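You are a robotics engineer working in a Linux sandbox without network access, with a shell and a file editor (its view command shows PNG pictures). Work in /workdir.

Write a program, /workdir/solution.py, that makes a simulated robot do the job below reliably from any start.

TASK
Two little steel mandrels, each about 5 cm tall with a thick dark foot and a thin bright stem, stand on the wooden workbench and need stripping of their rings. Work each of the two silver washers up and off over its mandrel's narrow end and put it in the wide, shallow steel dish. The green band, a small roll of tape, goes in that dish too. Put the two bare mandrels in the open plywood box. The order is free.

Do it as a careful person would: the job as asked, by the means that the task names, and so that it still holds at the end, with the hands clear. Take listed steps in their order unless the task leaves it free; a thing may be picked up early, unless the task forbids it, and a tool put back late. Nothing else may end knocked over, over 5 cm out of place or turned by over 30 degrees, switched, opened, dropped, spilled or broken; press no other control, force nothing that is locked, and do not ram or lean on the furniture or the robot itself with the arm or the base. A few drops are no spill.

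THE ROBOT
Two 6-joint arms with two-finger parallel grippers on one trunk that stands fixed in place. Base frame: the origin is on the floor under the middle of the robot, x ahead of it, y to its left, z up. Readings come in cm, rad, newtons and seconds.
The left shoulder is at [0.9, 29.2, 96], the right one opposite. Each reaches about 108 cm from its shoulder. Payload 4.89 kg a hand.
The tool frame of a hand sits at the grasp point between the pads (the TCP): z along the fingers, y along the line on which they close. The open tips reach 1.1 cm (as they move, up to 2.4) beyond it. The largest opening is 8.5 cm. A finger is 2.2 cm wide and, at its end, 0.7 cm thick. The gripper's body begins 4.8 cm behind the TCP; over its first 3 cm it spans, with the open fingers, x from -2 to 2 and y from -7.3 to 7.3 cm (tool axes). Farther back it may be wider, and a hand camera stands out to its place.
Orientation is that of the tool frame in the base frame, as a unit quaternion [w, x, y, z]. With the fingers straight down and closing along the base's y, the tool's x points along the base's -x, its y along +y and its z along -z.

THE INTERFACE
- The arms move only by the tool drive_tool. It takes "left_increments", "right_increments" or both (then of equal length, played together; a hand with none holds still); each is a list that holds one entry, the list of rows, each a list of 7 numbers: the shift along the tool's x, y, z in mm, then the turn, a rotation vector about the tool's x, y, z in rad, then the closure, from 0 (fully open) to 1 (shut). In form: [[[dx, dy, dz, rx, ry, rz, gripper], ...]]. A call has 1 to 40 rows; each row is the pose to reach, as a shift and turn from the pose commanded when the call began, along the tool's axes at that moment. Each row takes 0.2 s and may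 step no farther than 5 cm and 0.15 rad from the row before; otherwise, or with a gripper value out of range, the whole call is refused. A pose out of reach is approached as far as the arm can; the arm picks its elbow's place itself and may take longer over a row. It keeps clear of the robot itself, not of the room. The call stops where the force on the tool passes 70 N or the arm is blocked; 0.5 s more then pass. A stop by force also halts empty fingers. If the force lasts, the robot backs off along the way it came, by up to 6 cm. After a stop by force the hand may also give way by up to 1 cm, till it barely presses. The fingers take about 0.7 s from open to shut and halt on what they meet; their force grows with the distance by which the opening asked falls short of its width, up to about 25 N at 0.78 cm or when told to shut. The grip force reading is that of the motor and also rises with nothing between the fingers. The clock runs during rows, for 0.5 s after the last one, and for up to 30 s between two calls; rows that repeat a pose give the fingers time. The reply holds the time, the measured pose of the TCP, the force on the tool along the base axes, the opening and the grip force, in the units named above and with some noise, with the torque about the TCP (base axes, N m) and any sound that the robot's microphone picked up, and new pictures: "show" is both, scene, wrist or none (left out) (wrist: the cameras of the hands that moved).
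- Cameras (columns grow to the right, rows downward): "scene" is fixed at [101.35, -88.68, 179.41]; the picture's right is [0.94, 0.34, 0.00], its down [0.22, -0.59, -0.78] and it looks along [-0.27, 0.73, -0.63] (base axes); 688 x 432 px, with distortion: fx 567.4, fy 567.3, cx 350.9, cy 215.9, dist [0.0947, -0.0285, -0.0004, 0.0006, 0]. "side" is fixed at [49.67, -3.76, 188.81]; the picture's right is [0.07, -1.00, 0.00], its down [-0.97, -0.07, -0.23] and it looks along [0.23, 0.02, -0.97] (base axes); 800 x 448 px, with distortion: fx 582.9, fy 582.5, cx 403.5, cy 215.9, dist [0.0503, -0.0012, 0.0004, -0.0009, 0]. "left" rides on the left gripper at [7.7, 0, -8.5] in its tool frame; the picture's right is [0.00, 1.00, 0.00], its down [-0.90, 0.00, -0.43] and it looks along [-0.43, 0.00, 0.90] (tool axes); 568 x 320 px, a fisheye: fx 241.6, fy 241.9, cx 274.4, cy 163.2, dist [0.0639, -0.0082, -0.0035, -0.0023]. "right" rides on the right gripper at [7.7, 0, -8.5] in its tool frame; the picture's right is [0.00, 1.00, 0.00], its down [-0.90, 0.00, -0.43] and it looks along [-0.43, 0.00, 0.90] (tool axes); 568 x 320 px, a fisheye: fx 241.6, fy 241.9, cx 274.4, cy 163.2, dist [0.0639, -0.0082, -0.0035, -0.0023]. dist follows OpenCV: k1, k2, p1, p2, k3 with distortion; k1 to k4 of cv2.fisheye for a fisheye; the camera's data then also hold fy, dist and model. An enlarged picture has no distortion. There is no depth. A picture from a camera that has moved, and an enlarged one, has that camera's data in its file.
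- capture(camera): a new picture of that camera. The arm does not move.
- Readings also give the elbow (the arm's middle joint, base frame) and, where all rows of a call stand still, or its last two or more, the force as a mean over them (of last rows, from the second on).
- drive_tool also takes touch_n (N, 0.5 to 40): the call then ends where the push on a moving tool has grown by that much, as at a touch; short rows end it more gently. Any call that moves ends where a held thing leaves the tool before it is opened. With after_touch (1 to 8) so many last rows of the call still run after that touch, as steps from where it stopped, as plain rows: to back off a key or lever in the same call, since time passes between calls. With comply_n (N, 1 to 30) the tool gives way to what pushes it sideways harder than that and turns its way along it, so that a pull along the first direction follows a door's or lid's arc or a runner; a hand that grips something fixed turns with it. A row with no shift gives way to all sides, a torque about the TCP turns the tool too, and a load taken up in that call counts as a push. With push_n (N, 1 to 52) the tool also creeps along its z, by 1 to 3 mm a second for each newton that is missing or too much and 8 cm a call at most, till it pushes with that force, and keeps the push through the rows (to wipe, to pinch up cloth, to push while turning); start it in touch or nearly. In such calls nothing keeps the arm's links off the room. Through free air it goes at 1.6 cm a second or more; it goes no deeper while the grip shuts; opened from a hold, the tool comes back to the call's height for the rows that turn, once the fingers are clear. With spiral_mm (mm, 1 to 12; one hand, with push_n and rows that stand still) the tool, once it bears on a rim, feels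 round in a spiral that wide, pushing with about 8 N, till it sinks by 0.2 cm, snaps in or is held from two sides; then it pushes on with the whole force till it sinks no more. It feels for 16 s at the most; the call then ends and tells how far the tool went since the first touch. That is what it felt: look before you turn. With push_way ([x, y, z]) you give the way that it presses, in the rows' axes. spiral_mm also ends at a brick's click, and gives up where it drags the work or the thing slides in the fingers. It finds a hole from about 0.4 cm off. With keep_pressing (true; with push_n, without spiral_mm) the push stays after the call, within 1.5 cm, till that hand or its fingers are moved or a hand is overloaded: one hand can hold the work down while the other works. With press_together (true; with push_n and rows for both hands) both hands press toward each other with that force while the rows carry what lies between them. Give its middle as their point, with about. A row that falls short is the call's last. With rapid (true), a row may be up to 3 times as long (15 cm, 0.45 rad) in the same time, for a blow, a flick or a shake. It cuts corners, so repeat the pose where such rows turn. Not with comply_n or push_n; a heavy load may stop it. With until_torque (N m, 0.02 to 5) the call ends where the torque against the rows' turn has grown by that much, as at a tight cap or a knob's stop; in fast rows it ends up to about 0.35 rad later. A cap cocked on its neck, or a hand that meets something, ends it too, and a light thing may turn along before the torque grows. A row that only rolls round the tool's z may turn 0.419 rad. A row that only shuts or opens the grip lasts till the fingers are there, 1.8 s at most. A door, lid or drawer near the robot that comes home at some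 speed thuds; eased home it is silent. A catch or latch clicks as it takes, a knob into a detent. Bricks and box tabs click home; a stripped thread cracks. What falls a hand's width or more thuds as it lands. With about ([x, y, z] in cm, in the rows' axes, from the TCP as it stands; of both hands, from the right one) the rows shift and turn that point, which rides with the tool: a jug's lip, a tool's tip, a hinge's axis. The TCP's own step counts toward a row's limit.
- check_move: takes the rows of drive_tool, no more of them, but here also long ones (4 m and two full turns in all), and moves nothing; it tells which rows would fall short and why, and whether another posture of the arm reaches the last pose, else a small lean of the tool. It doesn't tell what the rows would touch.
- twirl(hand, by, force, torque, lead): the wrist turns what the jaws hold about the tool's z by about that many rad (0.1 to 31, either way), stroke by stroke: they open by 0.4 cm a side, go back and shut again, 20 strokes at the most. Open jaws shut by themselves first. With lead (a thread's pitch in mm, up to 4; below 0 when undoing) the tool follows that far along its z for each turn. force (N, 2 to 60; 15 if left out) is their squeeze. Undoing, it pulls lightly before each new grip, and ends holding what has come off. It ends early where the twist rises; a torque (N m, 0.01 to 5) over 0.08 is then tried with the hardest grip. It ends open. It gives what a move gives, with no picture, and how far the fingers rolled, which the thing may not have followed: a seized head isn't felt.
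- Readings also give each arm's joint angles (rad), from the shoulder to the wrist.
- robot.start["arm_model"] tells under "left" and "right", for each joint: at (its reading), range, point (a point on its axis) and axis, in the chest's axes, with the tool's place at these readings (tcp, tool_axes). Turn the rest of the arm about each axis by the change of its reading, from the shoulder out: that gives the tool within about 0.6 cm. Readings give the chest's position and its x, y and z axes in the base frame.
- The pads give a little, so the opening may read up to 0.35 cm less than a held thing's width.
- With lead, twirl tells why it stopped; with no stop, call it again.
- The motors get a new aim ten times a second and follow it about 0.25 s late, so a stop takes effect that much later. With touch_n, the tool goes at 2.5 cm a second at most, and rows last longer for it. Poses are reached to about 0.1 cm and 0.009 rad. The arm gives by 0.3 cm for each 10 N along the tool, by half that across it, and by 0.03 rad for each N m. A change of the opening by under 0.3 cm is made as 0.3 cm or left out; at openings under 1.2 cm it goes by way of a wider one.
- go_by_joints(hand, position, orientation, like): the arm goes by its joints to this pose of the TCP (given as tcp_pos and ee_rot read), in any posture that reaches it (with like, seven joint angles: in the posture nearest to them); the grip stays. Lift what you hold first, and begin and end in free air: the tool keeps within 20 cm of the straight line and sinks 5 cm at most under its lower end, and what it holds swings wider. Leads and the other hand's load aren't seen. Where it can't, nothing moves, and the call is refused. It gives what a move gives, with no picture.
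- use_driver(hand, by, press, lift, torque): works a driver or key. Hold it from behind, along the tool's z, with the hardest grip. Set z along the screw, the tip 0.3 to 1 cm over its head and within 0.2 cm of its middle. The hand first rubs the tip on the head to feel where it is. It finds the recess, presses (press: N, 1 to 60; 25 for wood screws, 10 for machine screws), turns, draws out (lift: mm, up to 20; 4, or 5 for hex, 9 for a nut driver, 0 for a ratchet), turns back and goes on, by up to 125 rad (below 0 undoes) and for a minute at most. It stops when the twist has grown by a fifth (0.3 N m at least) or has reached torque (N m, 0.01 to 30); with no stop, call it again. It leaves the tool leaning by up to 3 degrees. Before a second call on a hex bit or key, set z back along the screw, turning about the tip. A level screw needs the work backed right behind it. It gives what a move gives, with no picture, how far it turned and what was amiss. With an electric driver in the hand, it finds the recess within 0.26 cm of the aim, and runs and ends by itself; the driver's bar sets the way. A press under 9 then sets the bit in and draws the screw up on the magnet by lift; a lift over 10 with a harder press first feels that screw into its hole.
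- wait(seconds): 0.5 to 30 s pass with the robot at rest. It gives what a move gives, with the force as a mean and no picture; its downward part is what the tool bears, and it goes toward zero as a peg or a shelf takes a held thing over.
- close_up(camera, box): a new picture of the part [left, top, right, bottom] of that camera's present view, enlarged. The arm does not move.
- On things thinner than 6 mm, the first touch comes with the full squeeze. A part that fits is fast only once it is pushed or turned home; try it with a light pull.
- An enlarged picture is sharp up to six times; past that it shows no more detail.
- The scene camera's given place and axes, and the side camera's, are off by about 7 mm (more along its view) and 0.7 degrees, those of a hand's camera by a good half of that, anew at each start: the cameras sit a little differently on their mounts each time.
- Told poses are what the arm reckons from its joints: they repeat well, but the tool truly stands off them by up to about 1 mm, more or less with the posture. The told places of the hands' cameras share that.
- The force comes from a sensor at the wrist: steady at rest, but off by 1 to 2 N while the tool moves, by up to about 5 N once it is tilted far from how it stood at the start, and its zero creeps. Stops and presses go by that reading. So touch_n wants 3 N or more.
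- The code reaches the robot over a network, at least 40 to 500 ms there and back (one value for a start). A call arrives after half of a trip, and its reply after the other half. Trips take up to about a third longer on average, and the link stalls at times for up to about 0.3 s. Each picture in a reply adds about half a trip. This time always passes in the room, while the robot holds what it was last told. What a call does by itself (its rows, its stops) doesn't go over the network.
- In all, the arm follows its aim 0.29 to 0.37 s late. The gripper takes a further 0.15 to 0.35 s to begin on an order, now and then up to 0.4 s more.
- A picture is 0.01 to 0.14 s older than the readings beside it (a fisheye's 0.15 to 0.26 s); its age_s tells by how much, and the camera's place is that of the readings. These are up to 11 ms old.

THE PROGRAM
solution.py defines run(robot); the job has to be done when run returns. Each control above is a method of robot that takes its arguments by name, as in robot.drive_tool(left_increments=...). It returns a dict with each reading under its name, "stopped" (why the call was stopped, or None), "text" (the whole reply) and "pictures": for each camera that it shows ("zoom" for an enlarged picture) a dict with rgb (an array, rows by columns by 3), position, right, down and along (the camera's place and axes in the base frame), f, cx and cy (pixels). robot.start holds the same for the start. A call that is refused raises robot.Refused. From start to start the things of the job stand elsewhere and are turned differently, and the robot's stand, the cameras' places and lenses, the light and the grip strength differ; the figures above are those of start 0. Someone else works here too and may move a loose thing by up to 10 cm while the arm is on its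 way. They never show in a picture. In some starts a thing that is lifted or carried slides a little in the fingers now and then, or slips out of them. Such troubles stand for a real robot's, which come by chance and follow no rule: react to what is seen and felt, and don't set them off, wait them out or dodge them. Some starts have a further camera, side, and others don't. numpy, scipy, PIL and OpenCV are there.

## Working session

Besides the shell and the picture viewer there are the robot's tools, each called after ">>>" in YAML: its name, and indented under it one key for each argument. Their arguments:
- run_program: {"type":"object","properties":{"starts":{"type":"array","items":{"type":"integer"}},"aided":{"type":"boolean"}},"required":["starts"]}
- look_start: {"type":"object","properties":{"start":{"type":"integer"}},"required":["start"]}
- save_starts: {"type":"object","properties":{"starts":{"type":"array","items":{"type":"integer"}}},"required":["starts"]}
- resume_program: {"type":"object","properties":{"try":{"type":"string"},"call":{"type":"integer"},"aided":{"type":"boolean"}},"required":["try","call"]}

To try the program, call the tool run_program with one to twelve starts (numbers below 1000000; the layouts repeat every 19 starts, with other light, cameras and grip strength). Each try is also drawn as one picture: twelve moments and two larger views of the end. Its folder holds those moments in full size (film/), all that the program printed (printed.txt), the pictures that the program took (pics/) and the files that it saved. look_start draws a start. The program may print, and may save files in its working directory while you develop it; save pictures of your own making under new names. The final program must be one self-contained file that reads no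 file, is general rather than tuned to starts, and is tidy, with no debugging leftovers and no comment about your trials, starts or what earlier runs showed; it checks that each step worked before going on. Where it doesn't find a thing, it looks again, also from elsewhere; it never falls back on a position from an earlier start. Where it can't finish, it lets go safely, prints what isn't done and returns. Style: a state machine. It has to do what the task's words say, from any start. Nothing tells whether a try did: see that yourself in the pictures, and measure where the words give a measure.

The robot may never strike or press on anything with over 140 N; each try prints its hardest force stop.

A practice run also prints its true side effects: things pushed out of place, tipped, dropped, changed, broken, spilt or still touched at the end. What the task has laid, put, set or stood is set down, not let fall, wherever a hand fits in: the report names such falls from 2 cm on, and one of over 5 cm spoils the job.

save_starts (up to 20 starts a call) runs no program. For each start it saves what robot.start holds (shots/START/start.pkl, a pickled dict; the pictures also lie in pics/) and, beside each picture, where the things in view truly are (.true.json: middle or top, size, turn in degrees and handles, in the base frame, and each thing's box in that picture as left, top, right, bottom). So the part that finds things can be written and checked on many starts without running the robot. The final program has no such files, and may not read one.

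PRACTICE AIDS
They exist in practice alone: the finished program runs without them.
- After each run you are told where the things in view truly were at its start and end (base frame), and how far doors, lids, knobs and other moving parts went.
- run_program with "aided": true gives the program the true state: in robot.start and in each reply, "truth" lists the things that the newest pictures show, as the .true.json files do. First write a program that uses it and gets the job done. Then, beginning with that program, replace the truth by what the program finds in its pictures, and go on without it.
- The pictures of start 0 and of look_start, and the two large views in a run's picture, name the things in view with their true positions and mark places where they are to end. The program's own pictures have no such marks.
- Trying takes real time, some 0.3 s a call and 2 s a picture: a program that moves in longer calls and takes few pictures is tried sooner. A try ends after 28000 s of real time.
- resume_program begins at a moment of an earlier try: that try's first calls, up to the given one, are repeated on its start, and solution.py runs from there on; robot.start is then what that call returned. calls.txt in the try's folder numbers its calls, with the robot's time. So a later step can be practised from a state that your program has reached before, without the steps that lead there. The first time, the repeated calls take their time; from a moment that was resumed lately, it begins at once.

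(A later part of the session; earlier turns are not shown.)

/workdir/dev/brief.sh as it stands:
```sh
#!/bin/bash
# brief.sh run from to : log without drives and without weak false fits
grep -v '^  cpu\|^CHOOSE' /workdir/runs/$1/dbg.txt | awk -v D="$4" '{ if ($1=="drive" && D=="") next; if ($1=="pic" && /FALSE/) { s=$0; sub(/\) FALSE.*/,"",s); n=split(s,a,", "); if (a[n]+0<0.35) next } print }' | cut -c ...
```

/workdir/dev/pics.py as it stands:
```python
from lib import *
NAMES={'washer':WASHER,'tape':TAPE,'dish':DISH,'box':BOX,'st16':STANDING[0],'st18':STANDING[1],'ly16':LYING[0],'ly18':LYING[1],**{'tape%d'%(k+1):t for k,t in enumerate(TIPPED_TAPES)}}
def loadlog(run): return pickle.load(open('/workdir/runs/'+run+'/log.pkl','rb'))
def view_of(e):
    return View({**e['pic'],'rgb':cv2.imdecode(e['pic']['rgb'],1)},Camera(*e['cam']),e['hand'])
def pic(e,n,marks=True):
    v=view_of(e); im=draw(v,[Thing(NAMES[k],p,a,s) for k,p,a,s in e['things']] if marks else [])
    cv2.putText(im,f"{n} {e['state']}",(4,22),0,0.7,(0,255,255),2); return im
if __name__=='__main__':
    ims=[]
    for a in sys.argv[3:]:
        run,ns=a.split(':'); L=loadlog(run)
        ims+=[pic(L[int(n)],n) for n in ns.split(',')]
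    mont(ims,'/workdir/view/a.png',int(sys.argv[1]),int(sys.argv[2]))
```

View /workdir/view/a.png

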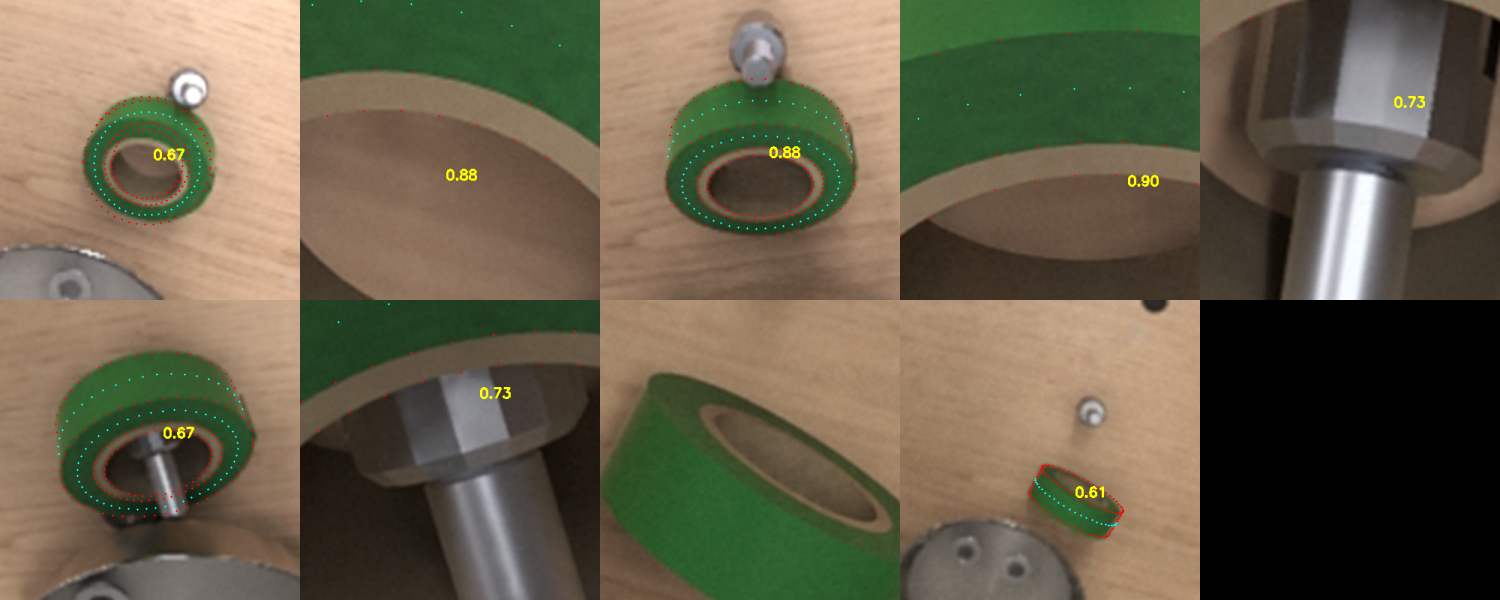

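>>> run_program:
  starts: [5,6,8,9,10,12,13,14]
  aided: true

```text
start 5: the program ran to its end; ended at 695 s after 258 calls; force stops 0; side effects: washer was dropped, not set down; washer was let fall 6 cm into its place; picture: runs/012_start5/film.png
truly, at the start (base frame, cm): washer middle [72.0, -3.0, 90.9], turned 180.0 degrees; steel parts dish middle [84.0, -3.1, 90.1], turned 94.0 degrees; washer middle [72.0, -19.0, 90.5], turned 180.0 degrees; insulating tape middle [71.2, -3.5, 88.9], turned 180.0 degrees; 18 mm dowel bit middle [71.9, -3.1, 90.5], turned 180.0 degrees; plywood box middle [85.5, 21.8, 91.1], turned 15.0 degrees; 16 mm dowel bit middle [72.0, -19.0, 90.2], turned 180.0 degrees; vice jaw middle [58.5, 52.0, 95.0], slid to -0.0 (shut 0.0, open 8.0); vice screw bar middle [51.0, 52.0, 92.6], turned to -0.0 degrees (shut 0.0, open 200.0); oil brush middle [65.0, -43.0, 88.8], turned -84.0 degrees
truly, at the end (base frame, cm): washer middle [76.4, -6.4, 88.1], turned -27.0 degrees; steel parts dish middle [84.0, -3.1, 90.1], turned 94.0 degrees; washer middle [81.5, -6.4, 89.5], turned -143.0 degrees; insulating tape middle [85.6, -2.5, 90.3], turned -122.0 degrees; 18 mm dowel bit middle [80.5, 13.0, 89.4], turned 106.0 degrees; plywood box middle [85.5, 21.8, 91.1], turned 15.0 degrees; 16 mm dowel bit middle [76.8, 24.7, 89.3], turned 117.0 degrees; vice jaw middle [58.5, 52.0, 95.0], slid to -0.0 (shut 0.0, open 8.0); vice screw bar middle [51.0, 52.0, 92.6], turned to -0.0 degrees (shut 0.0, open 200.0); oil brush middle [65.0, -43.0, 88.8], turned -84.0 degrees; oil dish middle [84.0, -43.0, 90.3], turned 180.0 degrees
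truly, parts that move: vice jaw slides from 0 (shut) to 80 (open) mm: -0 at the start, -0 to -0 on the way, -0 at the end; vice screw bar turns from 0 (shut) to 200 (open) degrees: -0 at the start, -0 to -0 on the way, -0 at the end
['search', 'DROP washer 0.06', 'carry/washer: dropped', 'search', 'DROP roll of tape 0.07', 'carry/roll of tape: dropped', 'search', 'DROP mandrel 0.85', 'carry/mandrel: dropped', 'search', 'miss approach washer', 'approach/washer: the washer is not where it was seen', 'search', 'miss approach washer', 'approach/washer: the washer is not where it was seen', 'search', 'miss approach washer', 'approach/washer: the washer is not where it was seen', 'search', 'miss approach washer', 'approach/washer: the washer is not where it was seen', 'search', 'miss approach washer', 'approach/washer: the washer is not where it was seen', 'search', 'miss approach washer', 'approach/washer: the washer is not where it was seen', 'search', 'miss approach washer', 'approach/washer: the washer is not where it was seen', 'search', 'miss approach washer', 'approach/washer: the washer is not where it was seen', 'search', 'miss approach washer', 'approach/washer: the washer is not where it was seen', 'search', 'DROP mandrel 0.73', 'carry/mandrel: dropped', 'search'] Not done: 1 washer not seen in the steel dish.

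start 6: the program ran to its end; ended at 489 s after 250 calls; force stops 0; side effects: none; picture: runs/012_start6/film.png
truly, at the start (base frame, cm): washer middle [72.0, -3.0, 90.9], turned 180.0 degrees; steel parts dish middle [84.2, -6.5, 90.1], turned -175.0 degrees; washer middle [72.0, -19.0, 90.5], turned 180.0 degrees; insulating tape middle [71.2, -3.5, 88.9], turned 180.0 degrees; 18 mm dowel bit middle [71.9, -3.0, 90.5], turned 180.0 degrees; plywood box middle [78.3, 25.4, 91.1], turned -30.0 degrees; 16 mm dowel bit middle [72.0, -19.0, 90.2], turned -180.0 degrees; oil brush middle [65.0, -43.0, 88.8], turned -84.0 degrees
truly, at the end (base frame, cm): washer middle [86.0, -10.5, 89.5], turned -93.0 degrees; steel parts dish middle [84.3, -6.7, 90.1], turned -176.0 degrees; washer middle [81.9, -9.7, 89.5], turned -146.0 degrees; insulating tape middle [84.3, -5.9, 90.3], turned -151.0 degrees; 18 mm dowel bit middle [75.5, 25.0, 89.4], turned -95.0 degrees; plywood box middle [78.3, 25.4, 91.1], turned -30.0 degrees; 16 mm dowel bit middle [79.4, 22.3, 89.3], turned -75.0 degrees; vice jaw middle [58.5, 52.0, 95.0], slid to -0.0 (shut 0.0, open 8.0); vice screw bar middle [51.0, 52.0, 92.6], turned to -0.0 degrees (shut 0.0, open 200.0); oil brush middle [65.0, -43.0, 88.8], turned -84.0 degrees; oil dish middle [84.0, -43.0, 90.3], turned 180.0 degrees
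truly, parts that move: vice jaw slides from 0 (shut) to 80 (open) mm: -0 at the start, -0 to -0 on the way, -0 at the end; vice screw bar turns from 0 (shut) to 200 (open) degrees: -0 at the start, -0 to -0 on the way, -0 at the end
['search', 'DROP washer 0.41', 'carry/washer: dropped', 'search', 'DROP roll of tape 0.88', 'carry/roll of tape: dropped', 'search', 'search', 'DROP mandrel 0.87', 'carry/mandrel: dropped', 'search', 'DROP mandrel 0.51', 'carry/mandrel: dropped', 'search', 'carry/mandrel: the thing slipped out of the fingers', 'search', 'miss inspect plywood box', 'miss inspect plywood box', 'lift/washer: the thing slipped out of the fingers', 'search', 'miss check washer', 'search', 'miss inspect plywood box'] Done: the washers and the tape are in the dish, and the mand

start 8: the program ran to its end; ended at 721 s after 320 calls; force stops 0; side effects: none; picture: runs/012_start8/film.png
truly, at the start (base frame, cm): washer middle [72.0, -8.0, 90.9], turned 180.0 degrees; steel parts dish middle [87.6, -11.5, 90.1], turned -175.0 degrees; washer middle [72.0, -24.0, 90.5], turned 180.0 degrees; insulating tape middle [71.2, -8.5, 88.9], turned 180.0 degrees; 18 mm dowel bit middle [71.9, -8.1, 90.5], turned 180.0 degrees; plywood box middle [101.8, 16.1, 91.1], turned 120.0 degrees; 16 mm dowel bit middle [72.0, -24.0, 90.2], turned 180.0 degrees
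truly, at the end (base frame, cm): washer middle [87.1, -2.5, 89.5], turned -98.0 degrees; steel parts dish middle [90.1, -4.1, 90.1], turned -173.0 degrees; washer middle [87.6, -7.0, 89.5], turned -138.0 degrees; insulating tape middle [92.3, -3.6, 92.5], turned -68.0 degrees; 18 mm dowel bit middle [100.7, 19.2, 89.4], turned -99.0 degrees; plywood box middle [101.8, 16.1, 91.1], turned 120.0 degrees; 16 mm dowel bit middle [99.5, 15.7, 89.3], turned -99.0 degrees; vice jaw middle [58.5, 47.0, 95.0], slid to -0.0 (shut 0.0, open 8.0); vice screw bar middle [51.0, 47.0, 92.6], turned to -0.0 degrees (shut 0.0, open 200.0); oil brush middle [65.0, -48.0, 88.8], turned -84.0 degrees; oil dish middle [84.0, -48.0, 90.3], turned 180.0 degrees
truly, parts that move: vice jaw slides from 0 (shut) to 80 (open) mm: -0 at the start, -0 to -0 on the way, -0 at the end; vice screw bar turns from 0 (shut) to 200 (open) degrees: -0 at the start, -0 to -0 on the way, -0 at the end
['search', 'DROP washer 0.26', 'carry/washer: dropped', 'search', 'grasp/washer: the fingers did not get hold of the wash', 'search', 'moved? steel dish', 'grasp/washer: the fingers did not get hold of the wash', 'search', 'carry/washer: the thing slipped out of the fingers', 'search', 'lift/washer: the thing slipped out of the fingers', 'search', 'lower/washer: the thing slipped out of the fingers', 'search', 'DROP roll of tape 0.50', 'carry/roll of tape: dropped', 'search', 'search', 'DROP mandrel 0.75', 'carry/mandrel: dropped', 'search', 'DROP mandrel 0.75', 'carry/mandrel: dropped', 'search', 'miss inspect mandrel'] Not done: 1 mandrel not seen in the plywood box.

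start 9: the program ran to its end; ended at 415 s after 169 calls; force stops 0; side effects: washer was dropped, not set down; washer was let fall 5 cm into its place; picture: runs/012_start9/film.png
truly, at the start (base frame, cm): washer middle [72.0, -8.0, 90.9], turned 180.0 degrees; steel parts dish middle [87.7, -10.8, 90.1], turned -7.0 degrees; washer middle [72.0, -24.0, 90.5], turned 180.0 degrees; insulating tape middle [71.2, -8.5, 88.9], turned 180.0 degrees; 18 mm dowel bit middle [71.9, -8.1, 90.5], turned 180.0 degrees; plywood box middle [87.2, 19.9, 91.1], turned -41.0 degrees; 16 mm dowel bit middle [72.0, -24.0, 90.2], turned 180.0 degrees; oil brush middle [65.0, -48.0, 88.8], turned -84.0 degrees; vice screw bar middle [51.0, 47.0, 92.6], turned to -0.0 degrees (shut 0.0, open 200.0); vice jaw middle [58.5, 47.0, 95.0], slid to -0.0 (shut 0.0, open 8.0)
truly, at the end (base frame, cm): washer middle [83.1, -12.3, 89.5], turned -165.0 degrees; steel parts dish middle [87.7, -10.8, 90.1], turned -7.0 degrees; washer middle [85.2, -9.9, 89.5], turned -137.0 degrees; insulating tape middle [89.9, -11.2, 90.3], turned -143.0 degrees; 18 mm dowel bit middle [85.1, 17.3, 91.0], turned -117.0 degrees; plywood box middle [87.0, 20.0, 91.1], turned -42.0 degrees; 16 mm dowel bit middle [84.4, 22.6, 89.3], turned 122.0 degrees; vice jaw middle [58.5, 47.0, 95.0], slid to -0.0 (shut 0.0, open 8.0); vice screw bar middle [51.0, 47.0, 92.6], turned to -0.0 degrees (shut 0.0, open 200.0); oil brush middle [65.0, -48.0, 88.8], turned -84.0 degrees; oil dish middle [84.0, -48.0, 90.3], turned 180.0 degrees
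truly, parts that move: vice screw bar turns from 0 (shut) to 200 (open) degrees: -0 at the start, -0 to -0 on the way, -0 at the end; vice jaw slides from 0 (shut) to 80 (open) mm: -0 at the start, -0 to -0 on the way, -0 at the end
['search', 'DROP washer 0.79', 'carry/washer: dropped', 'search', 'DROP roll of tape 0.20', 'carry/roll of tape: dropped', 'search', 'search', 'DROP mandrel 0.73', 'carry/mandrel: dropped', 'search'] Done: the washers and the tape are in the dish, and the mand

start 10: the program ran to its end; ended at 613 s after 291 calls; force stops 0; side effects: ply box was pushed out of place; washer was let fall 3 cm into its place; picture: runs/012_start10/film.png
truly, at the start (base frame, cm): washer middle [77.0, -3.0, 90.9], turned 180.0 degrees; steel parts dish middle [90.9, -7.5, 90.1], turned -103.0 degrees; washer middle [77.0, -19.0, 90.5], turned 180.0 degrees; insulating tape middle [76.2, -3.5, 88.9], turned 180.0 degrees; 18 mm dowel bit middle [76.9, -3.1, 90.5], turned 180.0 degrees; plywood box middle [95.5, 25.3, 91.1], turned 72.0 degrees; 16 mm dowel bit middle [77.0, -19.0, 90.2], turned 180.0 degrees; oil brush middle [70.0, -43.0, 88.8], turned -84.0 degrees
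truly, at the end (base frame, cm): washer middle [86.7, -8.7, 89.5], turned -151.0 degrees; steel parts dish middle [90.9, -7.5, 90.1], turned -103.0 degrees; washer middle [88.3, -6.0, 89.5], turned -140.0 degrees; insulating tape middle [93.0, -7.8, 90.3], turned -143.0 degrees; 18 mm dowel bit middle [95.4, 29.7, 91.0], turned -167.0 degrees; plywood box middle [100.3, 33.5, 91.1], turned 73.0 degrees; 16 mm dowel bit middle [98.8, 32.1, 89.3], turned -89.0 degrees; vice jaw middle [63.5, 52.0, 95.0], slid to -0.0 (shut 0.0, open 8.0); oil brush middle [70.0, -43.0, 88.8], turned -84.0 degrees
truly, parts that move: vice jaw slides from 0 (shut) to 80 (open) mm: -0 at the start, -0 to -0 on the way, -0 at the end; vice screw bar turns from 0 (shut) to 200 (open) degrees: -0 at the start, -0 to -0 on the way, -0 at the end
['search', 'DROP washer 0.78', 'carry/washer: dropped', 'search', 'DROP mandrel 0.54', 'carry/mandrel: dropped', 'search', 'DROP mandrel 0.41', 'carry/mandrel: dropped', 'search', 'carry/mandrel: the thing slipped out of the fingers', 'search', 'grasp/mandrel: the fingers did not get hold of the mand', 'search', 'grasp/mandrel: the fingers did not get hold of the mand', 'search', 'grasp/mandrel: the fingers did not get hold of the mand', 'search', 'grasp/mandrel: the fingers did not get hold of the mand', 'search', 'grasp/mandrel: the fingers did not get hold of the mand', 'search', 'moved? plywood box', 'lower/mandrel: it did not come to rest where it should', 'lower/mandrel: it did not come to rest where it should', 'lower/mandrel: it did not come to rest where it should', 'set_aside'] Done: the washers and the tape are in the dish, and the mand

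start 12: the program ran to its end; ended at 546 s after 238 calls; force stops 0; side effects: washer was let fall 5 cm into its place; picture: runs/012_start12/film.png
truly, at the start (base frame, cm): washer middle [72.0, -3.0, 90.9], turned 180.0 degrees; steel parts dish middle [86.6, -5.5, 90.1], turned -7.0 degrees; washer middle [72.0, -19.0, 90.5], turned 180.0 degrees; insulating tape middle [71.2, -3.5, 88.9], turned 180.0 degrees; 18 mm dowel bit middle [71.9, -3.1, 90.5], turned 180.0 degrees; plywood box middle [67.3, 23.0, 91.1], turned 123.0 degrees; 16 mm dowel bit middle [72.0, -19.0, 90.2], turned 180.0 degrees; oil brush middle [65.0, -43.0, 88.8], turned -84.0 degrees
truly, at the end (base frame, cm): washer middle [83.3, -6.4, 89.5], turned -2.0 degrees; steel parts dish middle [86.3, -5.5, 90.1], turned -4.0 degrees; washer middle [82.8, -3.2, 89.5], turned 118.0 degrees; insulating tape middle [88.6, -5.1, 90.3], turned -150.0 degrees; 18 mm dowel bit middle [65.5, 20.7, 89.4], turned 116.0 degrees; plywood box middle [67.3, 23.0, 91.1], turned 123.0 degrees; 16 mm dowel bit middle [66.1, 25.7, 89.3], turned 86.0 degrees; vice jaw middle [58.5, 52.0, 95.0], slid to -0.0 (shut 0.0, open 8.0); vice screw bar middle [51.0, 52.0, 92.6], turned to -0.0 degrees (shut 0.0, open 200.0); oil brush middle [65.0, -43.0, 88.8], turned -84.0 degrees; oil dish middle [84.0, -43.0, 90.3], turned 180.0 degrees
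truly, parts that move: vice jaw slides from 0 (shut) to 80 (open) mm: -0 at the start, -0 to -0 on the way, -0 at the end; vice screw bar turns from 0 (shut) to 200 (open) degrees: -0 at the start, -0 to -0 on the way, -0 at the end
['search', 'DROP washer 0.69', 'carry/washer: dropped', 'search', 'DROP roll of tape 0.07', 'carry/roll of tape: dropped', 'search', 'DROP mandrel 0.33', 'carry/mandrel: dropped', 'search', 'DROP mandrel 0.04', 'carry/mandrel: dropped', 'search', 'miss approach mandrel', 'approach/mandrel: the mandrel is not where it was seen', 'search', 'miss approach mandrel', 'approach/mandrel: the mandrel is not where it was seen', 'search', 'miss approach mandrel', 'approach/mandrel: the mandrel is not where it was seen', 'search'] Done: the washers and the tape are in the dish, and the mand

start 13: the program ran to its end; ended at 471 s after 210 calls; force stops 0; side effects: washer was let fall 3 cm into its place; picture: runs/012_start13/film.png
truly, at the start (base frame, cm): washer middle [72.0, -3.0, 90.9], turned 180.0 degrees; steel parts dish middle [87.0, -8.0, 90.1], turned 180.0 degrees; washer middle [72.0, -19.0, 90.5], turned 180.0 degrees; insulating tape middle [71.2, -3.5, 88.9], turned 180.0 degrees; 18 mm dowel bit middle [71.9, -3.1, 90.5], turned 180.0 degrees; plywood box middle [75.2, 23.5, 91.1], turned -176.0 degrees; 16 mm dowel bit middle [72.0, -19.0, 90.2], turned 180.0 degrees; oil brush middle [65.0, -43.0, 88.8], turned -84.0 degrees
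truly, at the end (base frame, cm): washer middle [83.2, -5.0, 89.5], turned 87.0 degrees; steel parts dish middle [87.0, -8.0, 90.1], turned 180.0 degrees; washer middle [84.1, -11.1, 89.5], turned -146.0 degrees; insulating tape middle [89.8, -7.1, 90.3], turned -130.0 degrees; 18 mm dowel bit middle [73.2, 20.9, 91.0], turned -115.0 degrees; plywood box middle [75.2, 23.5, 91.1], turned -176.0 degrees; 16 mm dowel bit middle [78.5, 18.9, 89.3], turned -118.0 degrees; vice jaw middle [58.5, 52.0, 95.0], slid to -0.0 (shut 0.0, open 8.0); vice screw bar middle [51.0, 52.0, 92.6], turned to -0.0 degrees (shut 0.0, open 200.0); oil brush middle [65.0, -43.0, 88.8], turned -84.0 degrees; oil dish middle [84.0, -43.0, 90.3], turned 180.0 degrees
truly, parts that move: vice jaw slides from 0 (shut) to 80 (open) mm: -0 at the start, -0 to -0 on the way, -0 at the end; vice screw bar turns from 0 (shut) to 200 (open) degrees: -0 at the start, -0 to -0 on the way, -0 at the end
['search', 'DROP washer 0.28', 'carry/washer: dropped', 'search', 'DROP roll of tape 0.40', 'carry/roll of tape: dropped', 'search', 'DROP mandrel 0.63', 'carry/mandrel: dropped', 'search', 'DROP mandrel 0.76', 'carry/mandrel: dropped', 'search', 'carry/washer: the thing slipped out of the fingers', 'search'] Done: the washers and the tape are in the dish, and the mand

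start 14: the program ran to its end; ended at 396 s after 233 calls; force stops 0; side effects: none; picture: runs/012_start14/film.png
truly, at the start (base frame, cm): washer middle [72.0, -3.0, 90.9], turned 180.0 degrees; steel parts dish middle [85.4, 1.4, 90.1], turned -22.0 degrees; washer middle [72.0, -19.0, 90.5], turned 180.0 degrees; insulating tape middle [71.2, -3.5, 88.9], turned 180.0 degrees; 18 mm dowel bit middle [71.9, -3.1, 90.5], turned 180.0 degrees; plywood box middle [91.5, 28.3, 91.1], turned -51.0 degrees; 16 mm dowel bit middle [72.0, -19.0, 90.2], turned 180.0 degrees; oil brush middle [65.0, -43.0, 88.8], turned -84.0 degrees
truly, at the end (base frame, cm): washer middle [81.5, 0.2, 89.5], turned -142.0 degrees; steel parts dish middle [85.4, 1.4, 90.1], turned -22.0 degrees; washer middle [83.6, 3.5, 89.5], turned -173.0 degrees; insulating tape middle [86.8, 0.4, 90.3], turned -176.0 degrees; 18 mm dowel bit middle [86.1, 30.2, 89.4], turned -97.0 degrees; plywood box middle [91.5, 28.3, 91.1], turned -51.0 degrees; 16 mm dowel bit middle [90.0, 26.0, 89.3], turned -24.0 degrees; vice jaw middle [58.5, 52.0, 95.0], slid to -0.0 (shut 0.0, open 8.0); vice screw bar middle [51.0, 52.0, 92.6], turned to -0.0 degrees (shut 0.0, open 200.0); oil brush middle [65.0, -43.0, 88.8], turned -84.0 degrees; oil dish middle [84.0, -43.0, 90.3], turned 180.0 degrees
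truly, parts that move: vice jaw slides from 0 (shut) to 80 (open) mm: -0 at the start, -0 to -0 on the way, -0 at the end; vice screw bar turns from 0 (shut) to 200 (open) degrees: -0 at the start, -0 to -0 on the way, -0 at the end
['search', 'DROP roll of tape 0.94', 'carry/roll of tape: dropped', 'search', 'search', 'DROP mandrel 0.51', 'carry/mandrel: dropped', 'search', 'moved? plywood box', 'DROP mandrel 0.80', 'carry/mandrel: dropped', 'search', 'miss inspect washer', 'search'] Done: the washers and the tape are in the dish, and the mand
```

```bash
cd /workdir; grep -n "slipped" runs/012_start10/dbg.txt; dev/brief.sh 012_start10 1 900 D | awk '/slipped/{f=1} f' | grep -v "^   find" | sed "s/{'touch_n': \([0-9]*\)}/T\1/; s/stopped in row.*/STOP/" | cut -c1-125 | sed -n 1,150p
```

```text
230:carry: the thing slipped out of the fingers
carry: the thing slipped out of the fingers
RECOVER mandrel
    drive left 3  [ 92.88  25.63 101.23] [-0.04  0.17] w 0.00/0.00 [0.1, -1.1, -0.1]  t 258.8
SEARCH mandrel
    drive left 5  [ 91.02  25.68 109.02] [-0.04  0.17] w 0.00/0.00 [0.7, -0.5, -0.6]  t 260.6
      pic 50 guess 0.71 ('st18', [90.56, 21.79, 88.6], 0.0, 0.72) TRUE 18 [-0.14 -0.01  0.15] tilt 0
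INSPECT mandrel
    drive left 4  [ 89.65  25.01 108.74] [-0.05  0.35] w 0.00/0.00 [0.8, 0.0, -0.2]  t 262.9
      pic 52 guess 0.93 ('box', [95.29, 25.23, 88.1], 1.27, 0.93) TRUE pl [-0.21 -0.07  0.15] tilt 0
      pic 53 guess 0.72 ('st18', [90.55, 21.8, 88.6], 0.01, 0.7) TRUE 18 [-0.15 -0.    0.15] tilt 0
    drive left 16  [ 52.04  39.96 118.13] [-0.  0.] w 0.00/0.00 [0.4, -0.4, 0.3]  t 269.6
    drive right 18  [ 84.9   -9.03 108.71] [0.25 0.35] w 7.64/7.64 [0.1, 1.1, -0.4]  t 274.0
      pic 55 guess 0.68 ('dish', [90.7, -7.59, 88.1], 0.11, 0.69) TRUE st [-0.2  -0.09  0.35] tilt 0
      pic 56 guess 0.75 ('washer', [88.18, -6.03, 89.34], 0.11, 0.73) TRUE wa [-0.12 -0.03  0.1 ] tilt 0
      pic 57 guess 0.75 ('washer', [86.55, -8.77, 89.39], 0.04, 0.72) TRUE wa [-0.15 -0.07  0.15] tilt 0
      pic 58 guess 0.94 ('tape', [92.84, -7.88, 89.45], -0.4, 0.94) TRUE in [-0.16 -0.08  0.09] tilt 0
INSPECT mandrel
    drive right 18  [ 51.97 -39.96 118.09] [-0.01  0.  ] w 7.64/7.64 [0.3, 0.9, 0.1]  t 280.0
    drive left 16  [ 89.54  25.54 108.76] [-0.05  0.35] w 0.00/0.00 [0.2, -0.7, 0.3]  t 284.1
      pic 60 guess 0.93 ('box', [95.29, 25.23, 88.1], 1.27, 0.92) TRUE pl [-0.21 -0.07  0.15] tilt 0
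      pic 61 guess 0.73 ('st18', [90.56, 21.8, 88.6], 0.0, 0.72) TRUE 18 [-0.14 -0.    0.15] tilt 0
    drive left 16  [ 51.95  40.   118.01] [ 0. -0.] w 0.00/0.00 [0.2, -0.3, 0.0]  t 291.2
    drive right 18  [ 85.01  -8.82 108.77] [0.25 0.35] w 7.64/7.64 [-0.6, 1.7, -0.3]  t 295.5
      pic 63 guess 0.69 ('dish', [90.65, -7.62, 88.1], 0.13, 0.69) TRUE st [-0.25 -0.12  0.35] tilt 0
      pic 64 guess 0.75 ('washer', [88.15, -6.04, 89.35], 0.11, 0.73) TRUE wa [-0.15 -0.04  0.11] tilt 0
      pic 65 guess 0.73 ('washer', [86.51, -8.79, 89.42], -0.02, 0.73) TRUE wa [-0.19 -0.09  0.18] tilt 0
      pic 66 guess 0.94 ('tape', [92.81, -7.88, 89.45], -0.4, 0.94) TRUE in [-0.19 -0.08  0.09] tilt 0
APPROACH mandrel
    drive right 18  [ 51.93 -40.03 118.26] [-0.  0.] w 7.64/7.64 [-0.2, 0.3, -0.4]  t 305.5
    drive left 17  [80.63 13.86 99.28] [0.09 0.52] w 2.28/2.27 [0.2, -0.2, 0.1]  t 309.6
      pic 68 guess 0.55 ('ly16', [87.61, 14.58, 88.1], -3.1, 0.59) TRUE 16 [-0.19 -0.02  0.1 ] tilt 90
      pic 69 guess 0.29 ('ly16', [88.19, 14.65, 88.1], -2.9, 0.25) TRUE 16 [0.39 0.05 0.1 ] tilt 90
  hold left [85.41 14.49 90.92] [0.04 0.52] 0.88
GRASP mandrel
    drive left 3  [80.69 14.4  99.26] [0.04 0.52] w 2.28/2.27 [0.1, -1.0, 0.1]  t 316.8
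    drive left 20 T5 [84.6  14.47 92.39] [0.04 0.52] w 2.28/2.27 [0.3, -0.1, 0.0] STOP
    drive left 3  [84.62 14.46 92.44] [0.04 0.52] w 2.28/2.27 [-0.3, -0.5, 0.2]  t 322.5
    drive left 5  [80.63 14.27 99.23] [0.04 0.52] w 2.28/2.27 [0.5, -0.4, -0.3]  t 324.2
grasp: the fingers did not get hold of the mandrel
RECOVER mandrel
    drive left 5  [ 80.62  14.28 101.1 ] [0.04 0.52] w 2.28/2.27 [0.3, -0.3, 0.0]  t 326.0
SEARCH mandrel
    drive left 7  [ 82.57  13.94 107.64] [-0.19  0.01] w 2.28/2.27 [0.3, -0.2, 0.1]  t 328.1
      pic 71 guess 0.21 ('st16', [87.9, 14.72, 88.1], -0.19, 0.21) TRUE 16 [0.1  0.12 1.58] tilt 90
      pic 72 guess 0.52 ('ly16', [87.65, 14.63, 88.1], -3.06, 0.66) TRUE 16 [-0.15  0.03  0.1 ] tilt 90
APPROACH mandrel
    drive left 7  [80.68 14.08 99.29] [0.08 0.52] w 2.28/2.27 [0.4, -0.9, 0.4]  t 340.7
      pic 74 guess 0.54 ('ly16', [87.61, 14.59, 88.1], -3.06, 0.71) TRUE 16 [-0.19 -0.01  0.1 ] tilt 90
  hold left [85.42 14.41 90.92] [0.08 0.52] 0.88
GRASP mandrel
    drive left 3  [80.7  13.96 99.27] [0.09 0.52] w 2.28/2.27 [0.5, -1.0, 0.4]  t 348.2
    drive left 20 T5 [84.87 14.46 92.01] [0.09 0.53] w 2.28/2.27 [0.3, -1.0, 0.3] STOP
    drive left 3  [84.86 14.45 92.04] [0.08 0.53] w 2.28/2.27 [0.1, -1.0, 0.6]  t 354.0
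    drive left 5  [80.6  13.97 99.3 ] [0.08 0.53] w 2.28/2.27 [0.1, -0.8, 0.2]  t 355.8
grasp: the fingers did not get hold of the mandrel
RECOVER mandrel
    drive left 5  [ 80.6   13.98 101.06] [0.08 0.53] w 2.28/2.27 [0.2, -0.7, -0.2]  t 357.5
SEARCH mandrel
    drive left 7  [ 82.71  13.59 107.64] [-0.2  -0.01] w 2.28/2.27 [0.4, 0.1, 0.3]  t 359.6
      pic 76 guess 0.22 ('st16', [87.83, 14.69, 88.1], -0.08, 0.22) TRUE 16 [0.03 0.09 1.58] tilt 90
      pic 77 guess 0.50 ('ly16', [87.58, 14.66, 88.1], -3.07, 0.66) TRUE 16 [-0.22  0.06  0.1 ] tilt 90
APPROACH mandrel
    drive left 7  [80.56 14.2  99.27] [0.07 0.53] w 2.28/2.27 [0.1, -0.5, 0.5]  t 369.7
      pic 79 guess 0.61 ('ly16', [87.58, 14.61, 88.1], -3.06, 0.74) TRUE 16 [-0.22  0.01  0.1 ] tilt 90
  hold left [85.39 14.42 90.92] [0.09 0.52] 0.88
GRASP mandrel
    drive left 3  [80.64 14.01 99.27] [0.09 0.52] w 2.28/2.27 [0.0, -0.7, 0.4]  t 376.6
    drive left 20 T5 [84.87 14.38 91.97] [0.09 0.52] w 2.28/2.27 [0.0, -0.4, 0.2] STOP
    drive left 3  [84.87 14.37 91.99] [0.09 0.52] w 2.28/2.27 [-0.2, -0.5, 0.5]  t 382.4
    drive left 5  [80.57 14.03 99.25] [0.09 0.52] w 2.28/2.27 [0.2, -0.8, -0.3]  t 384.2
grasp: the fingers did not get hold of the mandrel
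RECOVER mandrel
    drive left 5  [ 80.59  13.99 101.15] [0.09 0.52] w 2.28/2.27 [-0.1, -0.7, -0.3]  t 385.9
SEARCH mandrel
    drive left 7  [ 82.59  13.64 107.59] [-0.2  0. ] w 2.28/2.27 [0.5, 0.3, 0.2]  t 388.1
      pic 81 guess 0.21 ('st16', [87.85, 14.69, 88.1], -0.03, 0.21) TRUE 16 [0.05 0.09 1.58] tilt 90
      pic 83 guess 0.50 ('ly16', [87.62, 14.63, 88.1], -3.06, 0.66) TRUE 16 [-0.18  0.03  0.1 ] tilt 90
APPROACH mandrel
    drive left 7  [80.64 14.04 99.22] [0.09 0.52] w 2.28/2.27 [0.5, -0.6, 0.2]  t 399.3
      pic 85 guess 0.55 ('ly16', [87.58, 14.56, 88.1], -3.1, 0.7) TRUE 16 [-0.22 -0.04  0.1 ] tilt 90
  hold left [87.88 14.58 90.92] [0.04 0.52] 1.6
GRASP mandrel
    drive left 3  [83.08 14.44 99.3 ] [0.04 0.52] w 3.00/3.00 [0.3, -0.5, 0.0]  t 405.0
    drive left 20 T5 [86.85 14.54 92.94] [0.04 0.52] w 3.00/3.00 [0.0, -1.1, 0.6] STOP
    drive left 3  [86.74 14.5  92.94] [0.04 0.52] w 3.00/3.00 [0.3, -0.2, -0.1]  t 410.4
    drive left 5  [83.12 14.46 99.27] [0.04 0.52] w 3.00/3.00 [0.2, -0.1, 0.1]  t 412.2
grasp: the fingers did not get hold of the mandrel
RECOVER mandrel
    drive left 5  [ 83.11  14.46 101.09] [0.04 0.52] w 3.00/3.00 [0.1, -0.3, -0.3]  t 413.9
SEARCH mandrel
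    drive left 6  [ 81.26  14.76 109.04] [-0.18  0.17] w 3.00/3.00 [1.0, -0.2, 0.3]  t 415.9
      pic 87 guess 0.61 ('ly16', [87.56, 14.67, 88.1], -3.09, 0.68) TRUE 16 [-0.24  0.07  0.1 ] tilt 90
APPROACH mandrel
    drive left 6  [80.6  14.36 99.22] [0.04 0.52] w 2.28/2.27 [-0.1, -0.5, 0.2]  t 426.1
      pic 89 guess 0.62 ('ly16', [87.63, 14.58, 88.1], -3.12, 0.71) TRUE 16 [-0.17 -0.02  0.1 ] tilt 90
  hold left [87.63 14.58 90.47] [-1.54  0.  ] 4.4
GRASP mandrel
    drive left 16  [87.66 14.57 98.84] [-1.54 -0.  ] w 5.80/5.81 [0.4, 0.1, 0.5]  t 434.5
    drive left 18 T5 [87.67 14.57 91.71] [-1.55 -0.  ] w 5.80/5.81 [0.1, 0.2, 0.3] STOP
    drive left 3  [87.71 14.57 91.93] [-1.55 -0.  ] w 5.80/5.81 [0.2, -0.2, -0.1]  t 440.1
    drive left 5  [87.63 14.56 98.87] [-1.55  0.  ] w 5.80/5.81 [0.0, 0.0, -0.1]  t 441.8
grasp: the fingers did not get hold of the mandrel
RECOVER mandrel
    drive left 5  [ 87.59  14.56 101.04] [-1.55 -0.  ] w 5.80/5.81 [0.1, 0.1, 0.0]  t 443.6
SEARCH mandrel
    drive left 14  [ 85.8   14.91 108.99] [-0.17  0.17] w 5.80/5.81 [0.4, 0.1, 0.2]  t 447.1
      pic 91 guess 0.19 ('st16', [87.92, 14.75, 88.1], -0.09, 0.2) TRUE 16 [0.12 0.15 1.58] tilt 90
      pic 92 guess 0.64 ('ly16', [87.54, 14.67, 88.1], -3.09, 0.67) TRUE 16 [-0.26  0.07  0.1 ] tilt 90
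APPROACH mandrel
    drive left 6  [80.51 14.32 99.33] [0.05 0.52] w 2.28/2.27 [0.4, -0.6, 0.2]  t 458.2
      pic 94 guess 0.63 ('ly16', [87.61, 14.61, 88.1], -3.06, 0.77) TRUE 16 [-0.19  0.01  0.1 ] tilt 90
  hold left [85.42 14.43 90.92] [0.08 0.52] 0.88
GRASP mandrel
    drive left 3  [80.69 14.03 99.24] [0.08 0.52] w 2.28/2.27 [-0.3, -0.1, 0.3]  t 464.1
    drive left 20 T5 [85.02 14.44 91.59] [0.09 0.52] w 2.28/2.27 [0.1, -0.2, 0.1]  t 468.8
    drive left 8 T4 [85.39 14.4  91.  ] [0.09 0.52] w 2.28/2.27 [-0.7, -0.3, 0.6]  t 471.2
    drive left 5  [85.47 14.48 90.95] [0.08 0.51] w 0.00/0.89 [0.1, -0.6, 0.3]  t 473.5
LIFT mandrel
    drive left 10 T12 [83.97 14.26 93.53] [0.08 0.51] w 0.00/0.89 [0.1, -0.2, -0.6]  t 476.3
CARRY mandrel
    drive left 9  [83.93 14.27 99.18] [0.08 0.51] w 0.00/0.89 [0.1, 0.0, -0.4]  t 479.2
    drive left 9  [94.18 23.11 99.13] [-0.07  0.35] w 0.00/0.92 [0.2, -0.9, -0.3]  t 481.7
   stayed plywood box pic 95 False 0.19 FALSE
    drive left 8  [ 85.88  25.72 114.73] [-0.05  0.35] w 0.00/0.89 [0.4, -0.7, -0.4]  t 485.6
      pic 97 guess 0.88 ('box', [100.08, 33.47, 88.1], 1.28, 0.86) TRUE pl [-0.22 -0.03  0.15] tilt 0
    drive left 13  [99.23 30.79 99.13] [0.01 0.35] w 0.00/0.89 [-0.1, -0.6, -0.3]  t 490.8
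   stayed plywood box pic 98 True 0.89 TRUE pl [-0.22 -0.03  0.15] tilt 0
  landing 1.37 [101.09  30.9   88.6 ] [99.23 30.83 92.03] [0.02 0.35]
LOWER mandrel
    drive left 14 T5 [99.23 30.84 94.63] [0.02 0.35] w 0.00/0.89 [0.3, -0.5, 0.5]  t 496.7
lower: it did not come to rest where it should
RECOVER mandrel
    drive left 11  [ 99.23  30.89 101.11] [0.02 0.35] w 0.00/0.89 [0.0, -0.1, -0.3]  t 499.6
CARRY mandrel
    drive left 8  [98.3  34.49 99.11] [-0.58  0.36] w 0.00/0.89 [0.7, -0.5, 0.3]  t 502.1
   stayed plywood box pic 99 True 0.90 TRUE pl [-0.22 -0.03  0.15] tilt 0
  landing 1.81 [99.89 33.3  88.6 ] [98.26 34.46 92.03] [-0.58  0.35]
LOWER mandrel
    drive left 13 T5 [98.29 34.39 94.64] [-0.58  0.34] w 0.00/0.89 [0.5, -0.1, 0.7]  t 507.8
lower: it did not come to rest where it should
RECOVER mandrel
    drive left 11  [ 98.27  34.41 101.08] [-0.58  0.34] w 0.00/0.89 [1.1, -0.2, 0.5]  t 510.8
CARRY mandrel
    drive left 5  [99.4  29.67 99.15] [-0.58  0.35] w 0.00/0.89 [0.5, 0.0, 0.4]  t 512.6
   stayed plywood box pic 100 True 0.87 TRUE pl [-0.22 -0.03  0.15] tilt 0
  landing 2.29 [101.09  28.5   88.6 ] [99.46 29.66 92.03] [-0.58  0.35]
LOWER mandrel
    drive left 14 T5 [99.42 29.7  94.56] [-0.58  0.36] w 0.00/0.89 [0.4, 0.2, 0.5]  t 518.9
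lower: it did not come to rest where it should
RECOVER mandrel
```

```bash
cd /workdir; dev/brief.sh 012_start6 1 900 | grep -B3 "find plywood box.*-> 0" | head -14; echo; dev/brief.sh 012_start5 1 900 | grep -B5 -A1 "find washer.* 3 1 -> 0" | head -16;  echo; dev/brief.sh 012_start8 1 900 | tail -14 | head -7; echo;  dev/brief.sh 012_start12 1 900 | grep -B5 -A1 "find mandrel.* 3 1 -> 0" | head -16
```

```text
      pic 7 guess 0.65 ('dish', [83.91, -6.54, 88.21], 0.1, 0.64) TRUE st [-0.29 -0.04  0.46] tilt 0
   find steel dish pic 6 [ 75.   -10.    90.21] 28 1 -> 1 cpu 0.4
      pic 11 guess 0.48 ('box', [75.4, 20.69, 88.21], 2.61, 0.46) FALSE
   find plywood box pic 6 [ 75.   -10.    90.21] 28 1 -> 0 cpu 5.0
--
carry: dropped
RECOVER washer
SEARCH washer
   find plywood box pic 17 [75.78 -5.84 90.21] 15 1 -> 0 cpu 3.2
--
carry: dropped
RECOVER roll of tape
SEARCH roll of tape
   find plywood box pic 28 [83.6  -5.76 90.21] 15 1 -> 0 cpu 3.0

      pic 49 guess 0.87 ('washer', [81.46, -6.37, 89.11], -0.02, 0.87) TRUE wa [-0.04  0.03 -0.13] tilt 0
   find washer pic 47 [83.87 -3.12 90.53] 7 1 -> 1 cpu 0.2
   find roll of tape pic 47 [83.87 -3.12 90.53] 7 0 -> 0 cpu 0.0
APPROACH washer
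      pic 51 guess 0.29 ('washer', [76.36, -6.16, 88.13], 0.03, 0.29) TRUE wa [-0.04  0.24  0.29] tilt 0
   find washer pic 50 [76.3  -6.38 88.3 ] 3 1 -> 0 cpu 0.2
  hold left [76.74 -6.99 90.05] [-0.95  0.  ] 2.4
--
SEARCH washer
      pic 53 guess 0.62 ('washer', [76.25, -6.36, 88.09], -0.0, 0.59) TRUE wa [-0.15  0.04  0.25] tilt 0
   find washer pic 52 [76.83 -6.83 90.18] 15 1 -> 1 cpu 0.7
APPROACH washer
      pic 56 guess 0.29 ('washer', [76.37, -6.16, 88.13], 0.03, 0.29) TRUE wa [-0.03  0.24  0.29] tilt 0
   find washer pic 55 [76.25 -6.36 88.35] 3 1 -> 0 cpu 0.2
  hold left [76.69 -6.97 90.1 ] [-0.95  0.  ] 2.4
--

      pic 132 guess 0.93 ('box', [101.5, 16.18, 87.94], 2.09, 0.93) TRUE pl [-0.3   0.08 -0.01] tilt 0
   find plywood box pic 131 [101.21  16.66  91.09] 14 1 -> 1 cpu 1.8
      pic 134 guess 0.64 ('ly16', [99.13, 15.86, 88.44], 2.94, 0.74) TRUE 16 [-0.37  0.16 -0.06] tilt 90
      pic 135 guess 0.47 ('ly18', [100.34, 19.15, 88.44], 2.88, 0.45) TRUE 18 [-0.36 -0.05 -0.07] tilt 90
   find mandrel pic 131 [101.5   16.18  91.09] 12 2 -> 1 cpu 3.4
      pic 140 guess 0.58 ('dish', [89.96, -3.96, 87.94], 0.11, 0.56) TRUE st [-0.14  0.14  0.19] tilt 0
   find steel dish pic 139 [89.91 -3.93 90.29] 14 1 -> 1 cpu 0.2

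      pic 56 guess 0.54 ('ly18', [74.02, -2.95, 88.19], -0.09, 0.65) TRUE 18 [-0.08  0.35  0.19] tilt 90
   find mandrel pic 55 [71.8  -3.07 90.74] 3 1 -> 1 cpu 0.7
  hold left [71.8  -3.07 93.69] [-1.19  0.  ] 0.88
APPROACH mandrel
      pic 59 guess 0.35 ('ly18', [73.84, -3.31, 88.19], -0.01, 0.39) TRUE 18 [-0.26 -0.01  0.19] tilt 90
   find mandrel pic 57 [74.02 -2.95 89.09] 3 1 -> 0 cpu 1.4
  hold left [75.74 -3.11 90.79] [-0.09  0.  ] 0.88
--
      pic 67 guess 0.50 ('ly18', [73.75, -3.41, 88.19], -0.08, 0.68) TRUE 18 [-0.35 -0.11  0.19] tilt 90
   find mandrel pic 62 [75.73 -3.08 90.19] 15 1 -> 1 cpu 3.9
APPROACH mandrel
      pic 70 guess 0.21 ('st18', [72.71, -3.23, 88.19], 0.42, 0.22) TRUE 18 [-1.39  0.07  1.84] tilt 90
      pic 71 guess 0.40 ('ly18', [74.24, -3.09, 88.19], -3.12, 0.38) TRUE 18 [0.14 0.21 0.19] tilt 90
   find mandrel pic 68 [73.75 -3.41 89.09] 3 1 -> 0 cpu 1.2
  hold left [72.86 -3.34 90.78] [-0.08  0.  ] 1.8
--
```

```bash
cd /workdir; dev/brief.sh 012_start6 1 900 | grep -A4 "^INSPECT" | head -14; cd dev; n=$(../dev/brief.sh 012_start6 1 900 | grep -A3 "^INSPECT" | grep -o "find plywood box pic [0-9]*" | head -1 | grep -o "[0-9]*$"); python pics.py 4 400 012_start6:$n,$((n+1)) 012_start5:50,51 012_start8:135 012_start12:59,71,67
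```

```text
INSPECT mandrel
      pic 67 guess 0.56 ('box', [78.07, 25.39, 88.21], 2.62, 0.54) TRUE pl [-0.23 -0.01  0.26] tilt 0
      pic 67 guess 0.55 ('box', [78.07, 25.39, 88.21], 2.62, 0.54) TRUE pl [-0.23 -0.01  0.26] tilt 0
      pic 67 guess 0.56 ('box', [78.07, 25.39, 88.21], 2.62, 0.54) TRUE pl [-0.23 -0.01  0.26] tilt 0
   find plywood box pic 67 [78.   25.23 91.36] 14 1 -> 0 cpu 2.9
--
INSPECT washer
      pic 80 guess 0.57 ('box', [78.08, 25.41, 88.21], 2.62, 0.54) TRUE pl [-0.22  0.01  0.26] tilt 0
      pic 80 guess 0.57 ('box', [78.08, 25.42, 88.21], 2.62, 0.54) TRUE pl [-0.22  0.02  0.26] tilt 0
      pic 80 guess 0.57 ('box', [78.08, 25.42, 88.21], 2.62, 0.54) TRUE pl [-0.22  0.02  0.26] tilt 0
      pic 80 guess 0.58 ('box', [78.08, 25.41, 88.21], 2.62, 0.54) TRUE pl [-0.22  0.01  0.26] tilt 0
--
INSPECT washer
      pic 103 guess 0.58 ('box', [78.09, 25.38, 88.21], 2.62, 0.55) TRUE pl [-0.21 -0.02  0.26] tilt 0Traceback (most recent call last):
  File "/workdir/dev/pics.py", line 13, in <module>
    ims+=[pic(L[int(n)],n) for n in ns.split(',')]
                ~~~^^^
ValueError: invalid literal for int() with base 10: ''
```

View /workdir/view/a.png

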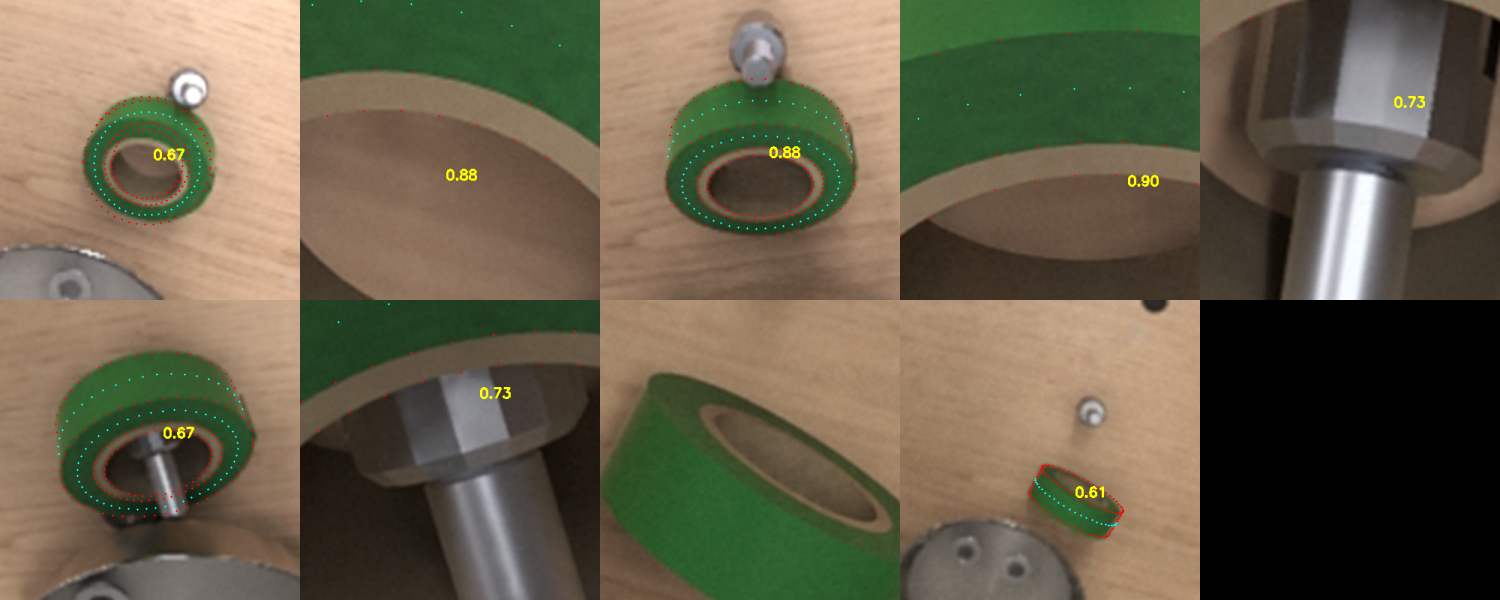

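```bash
cd /workdir/dev; python pics.py 4 400 012_start6:67,68 012_start5:50,51 012_start8:135 012_start12:59,71,67; grep -m1 bench ../runs/012_start6/dbg.txt
```

```text
  bench 88.20816652786138 [(array([-0.03,  0.02, -0.51]), array([5.22, 0.51, 0.  ], dtype=float32)), (array([0.14, 0.23, 0.04]), array([5.15, 0.42, 0.  ], dtype=float32))]
```

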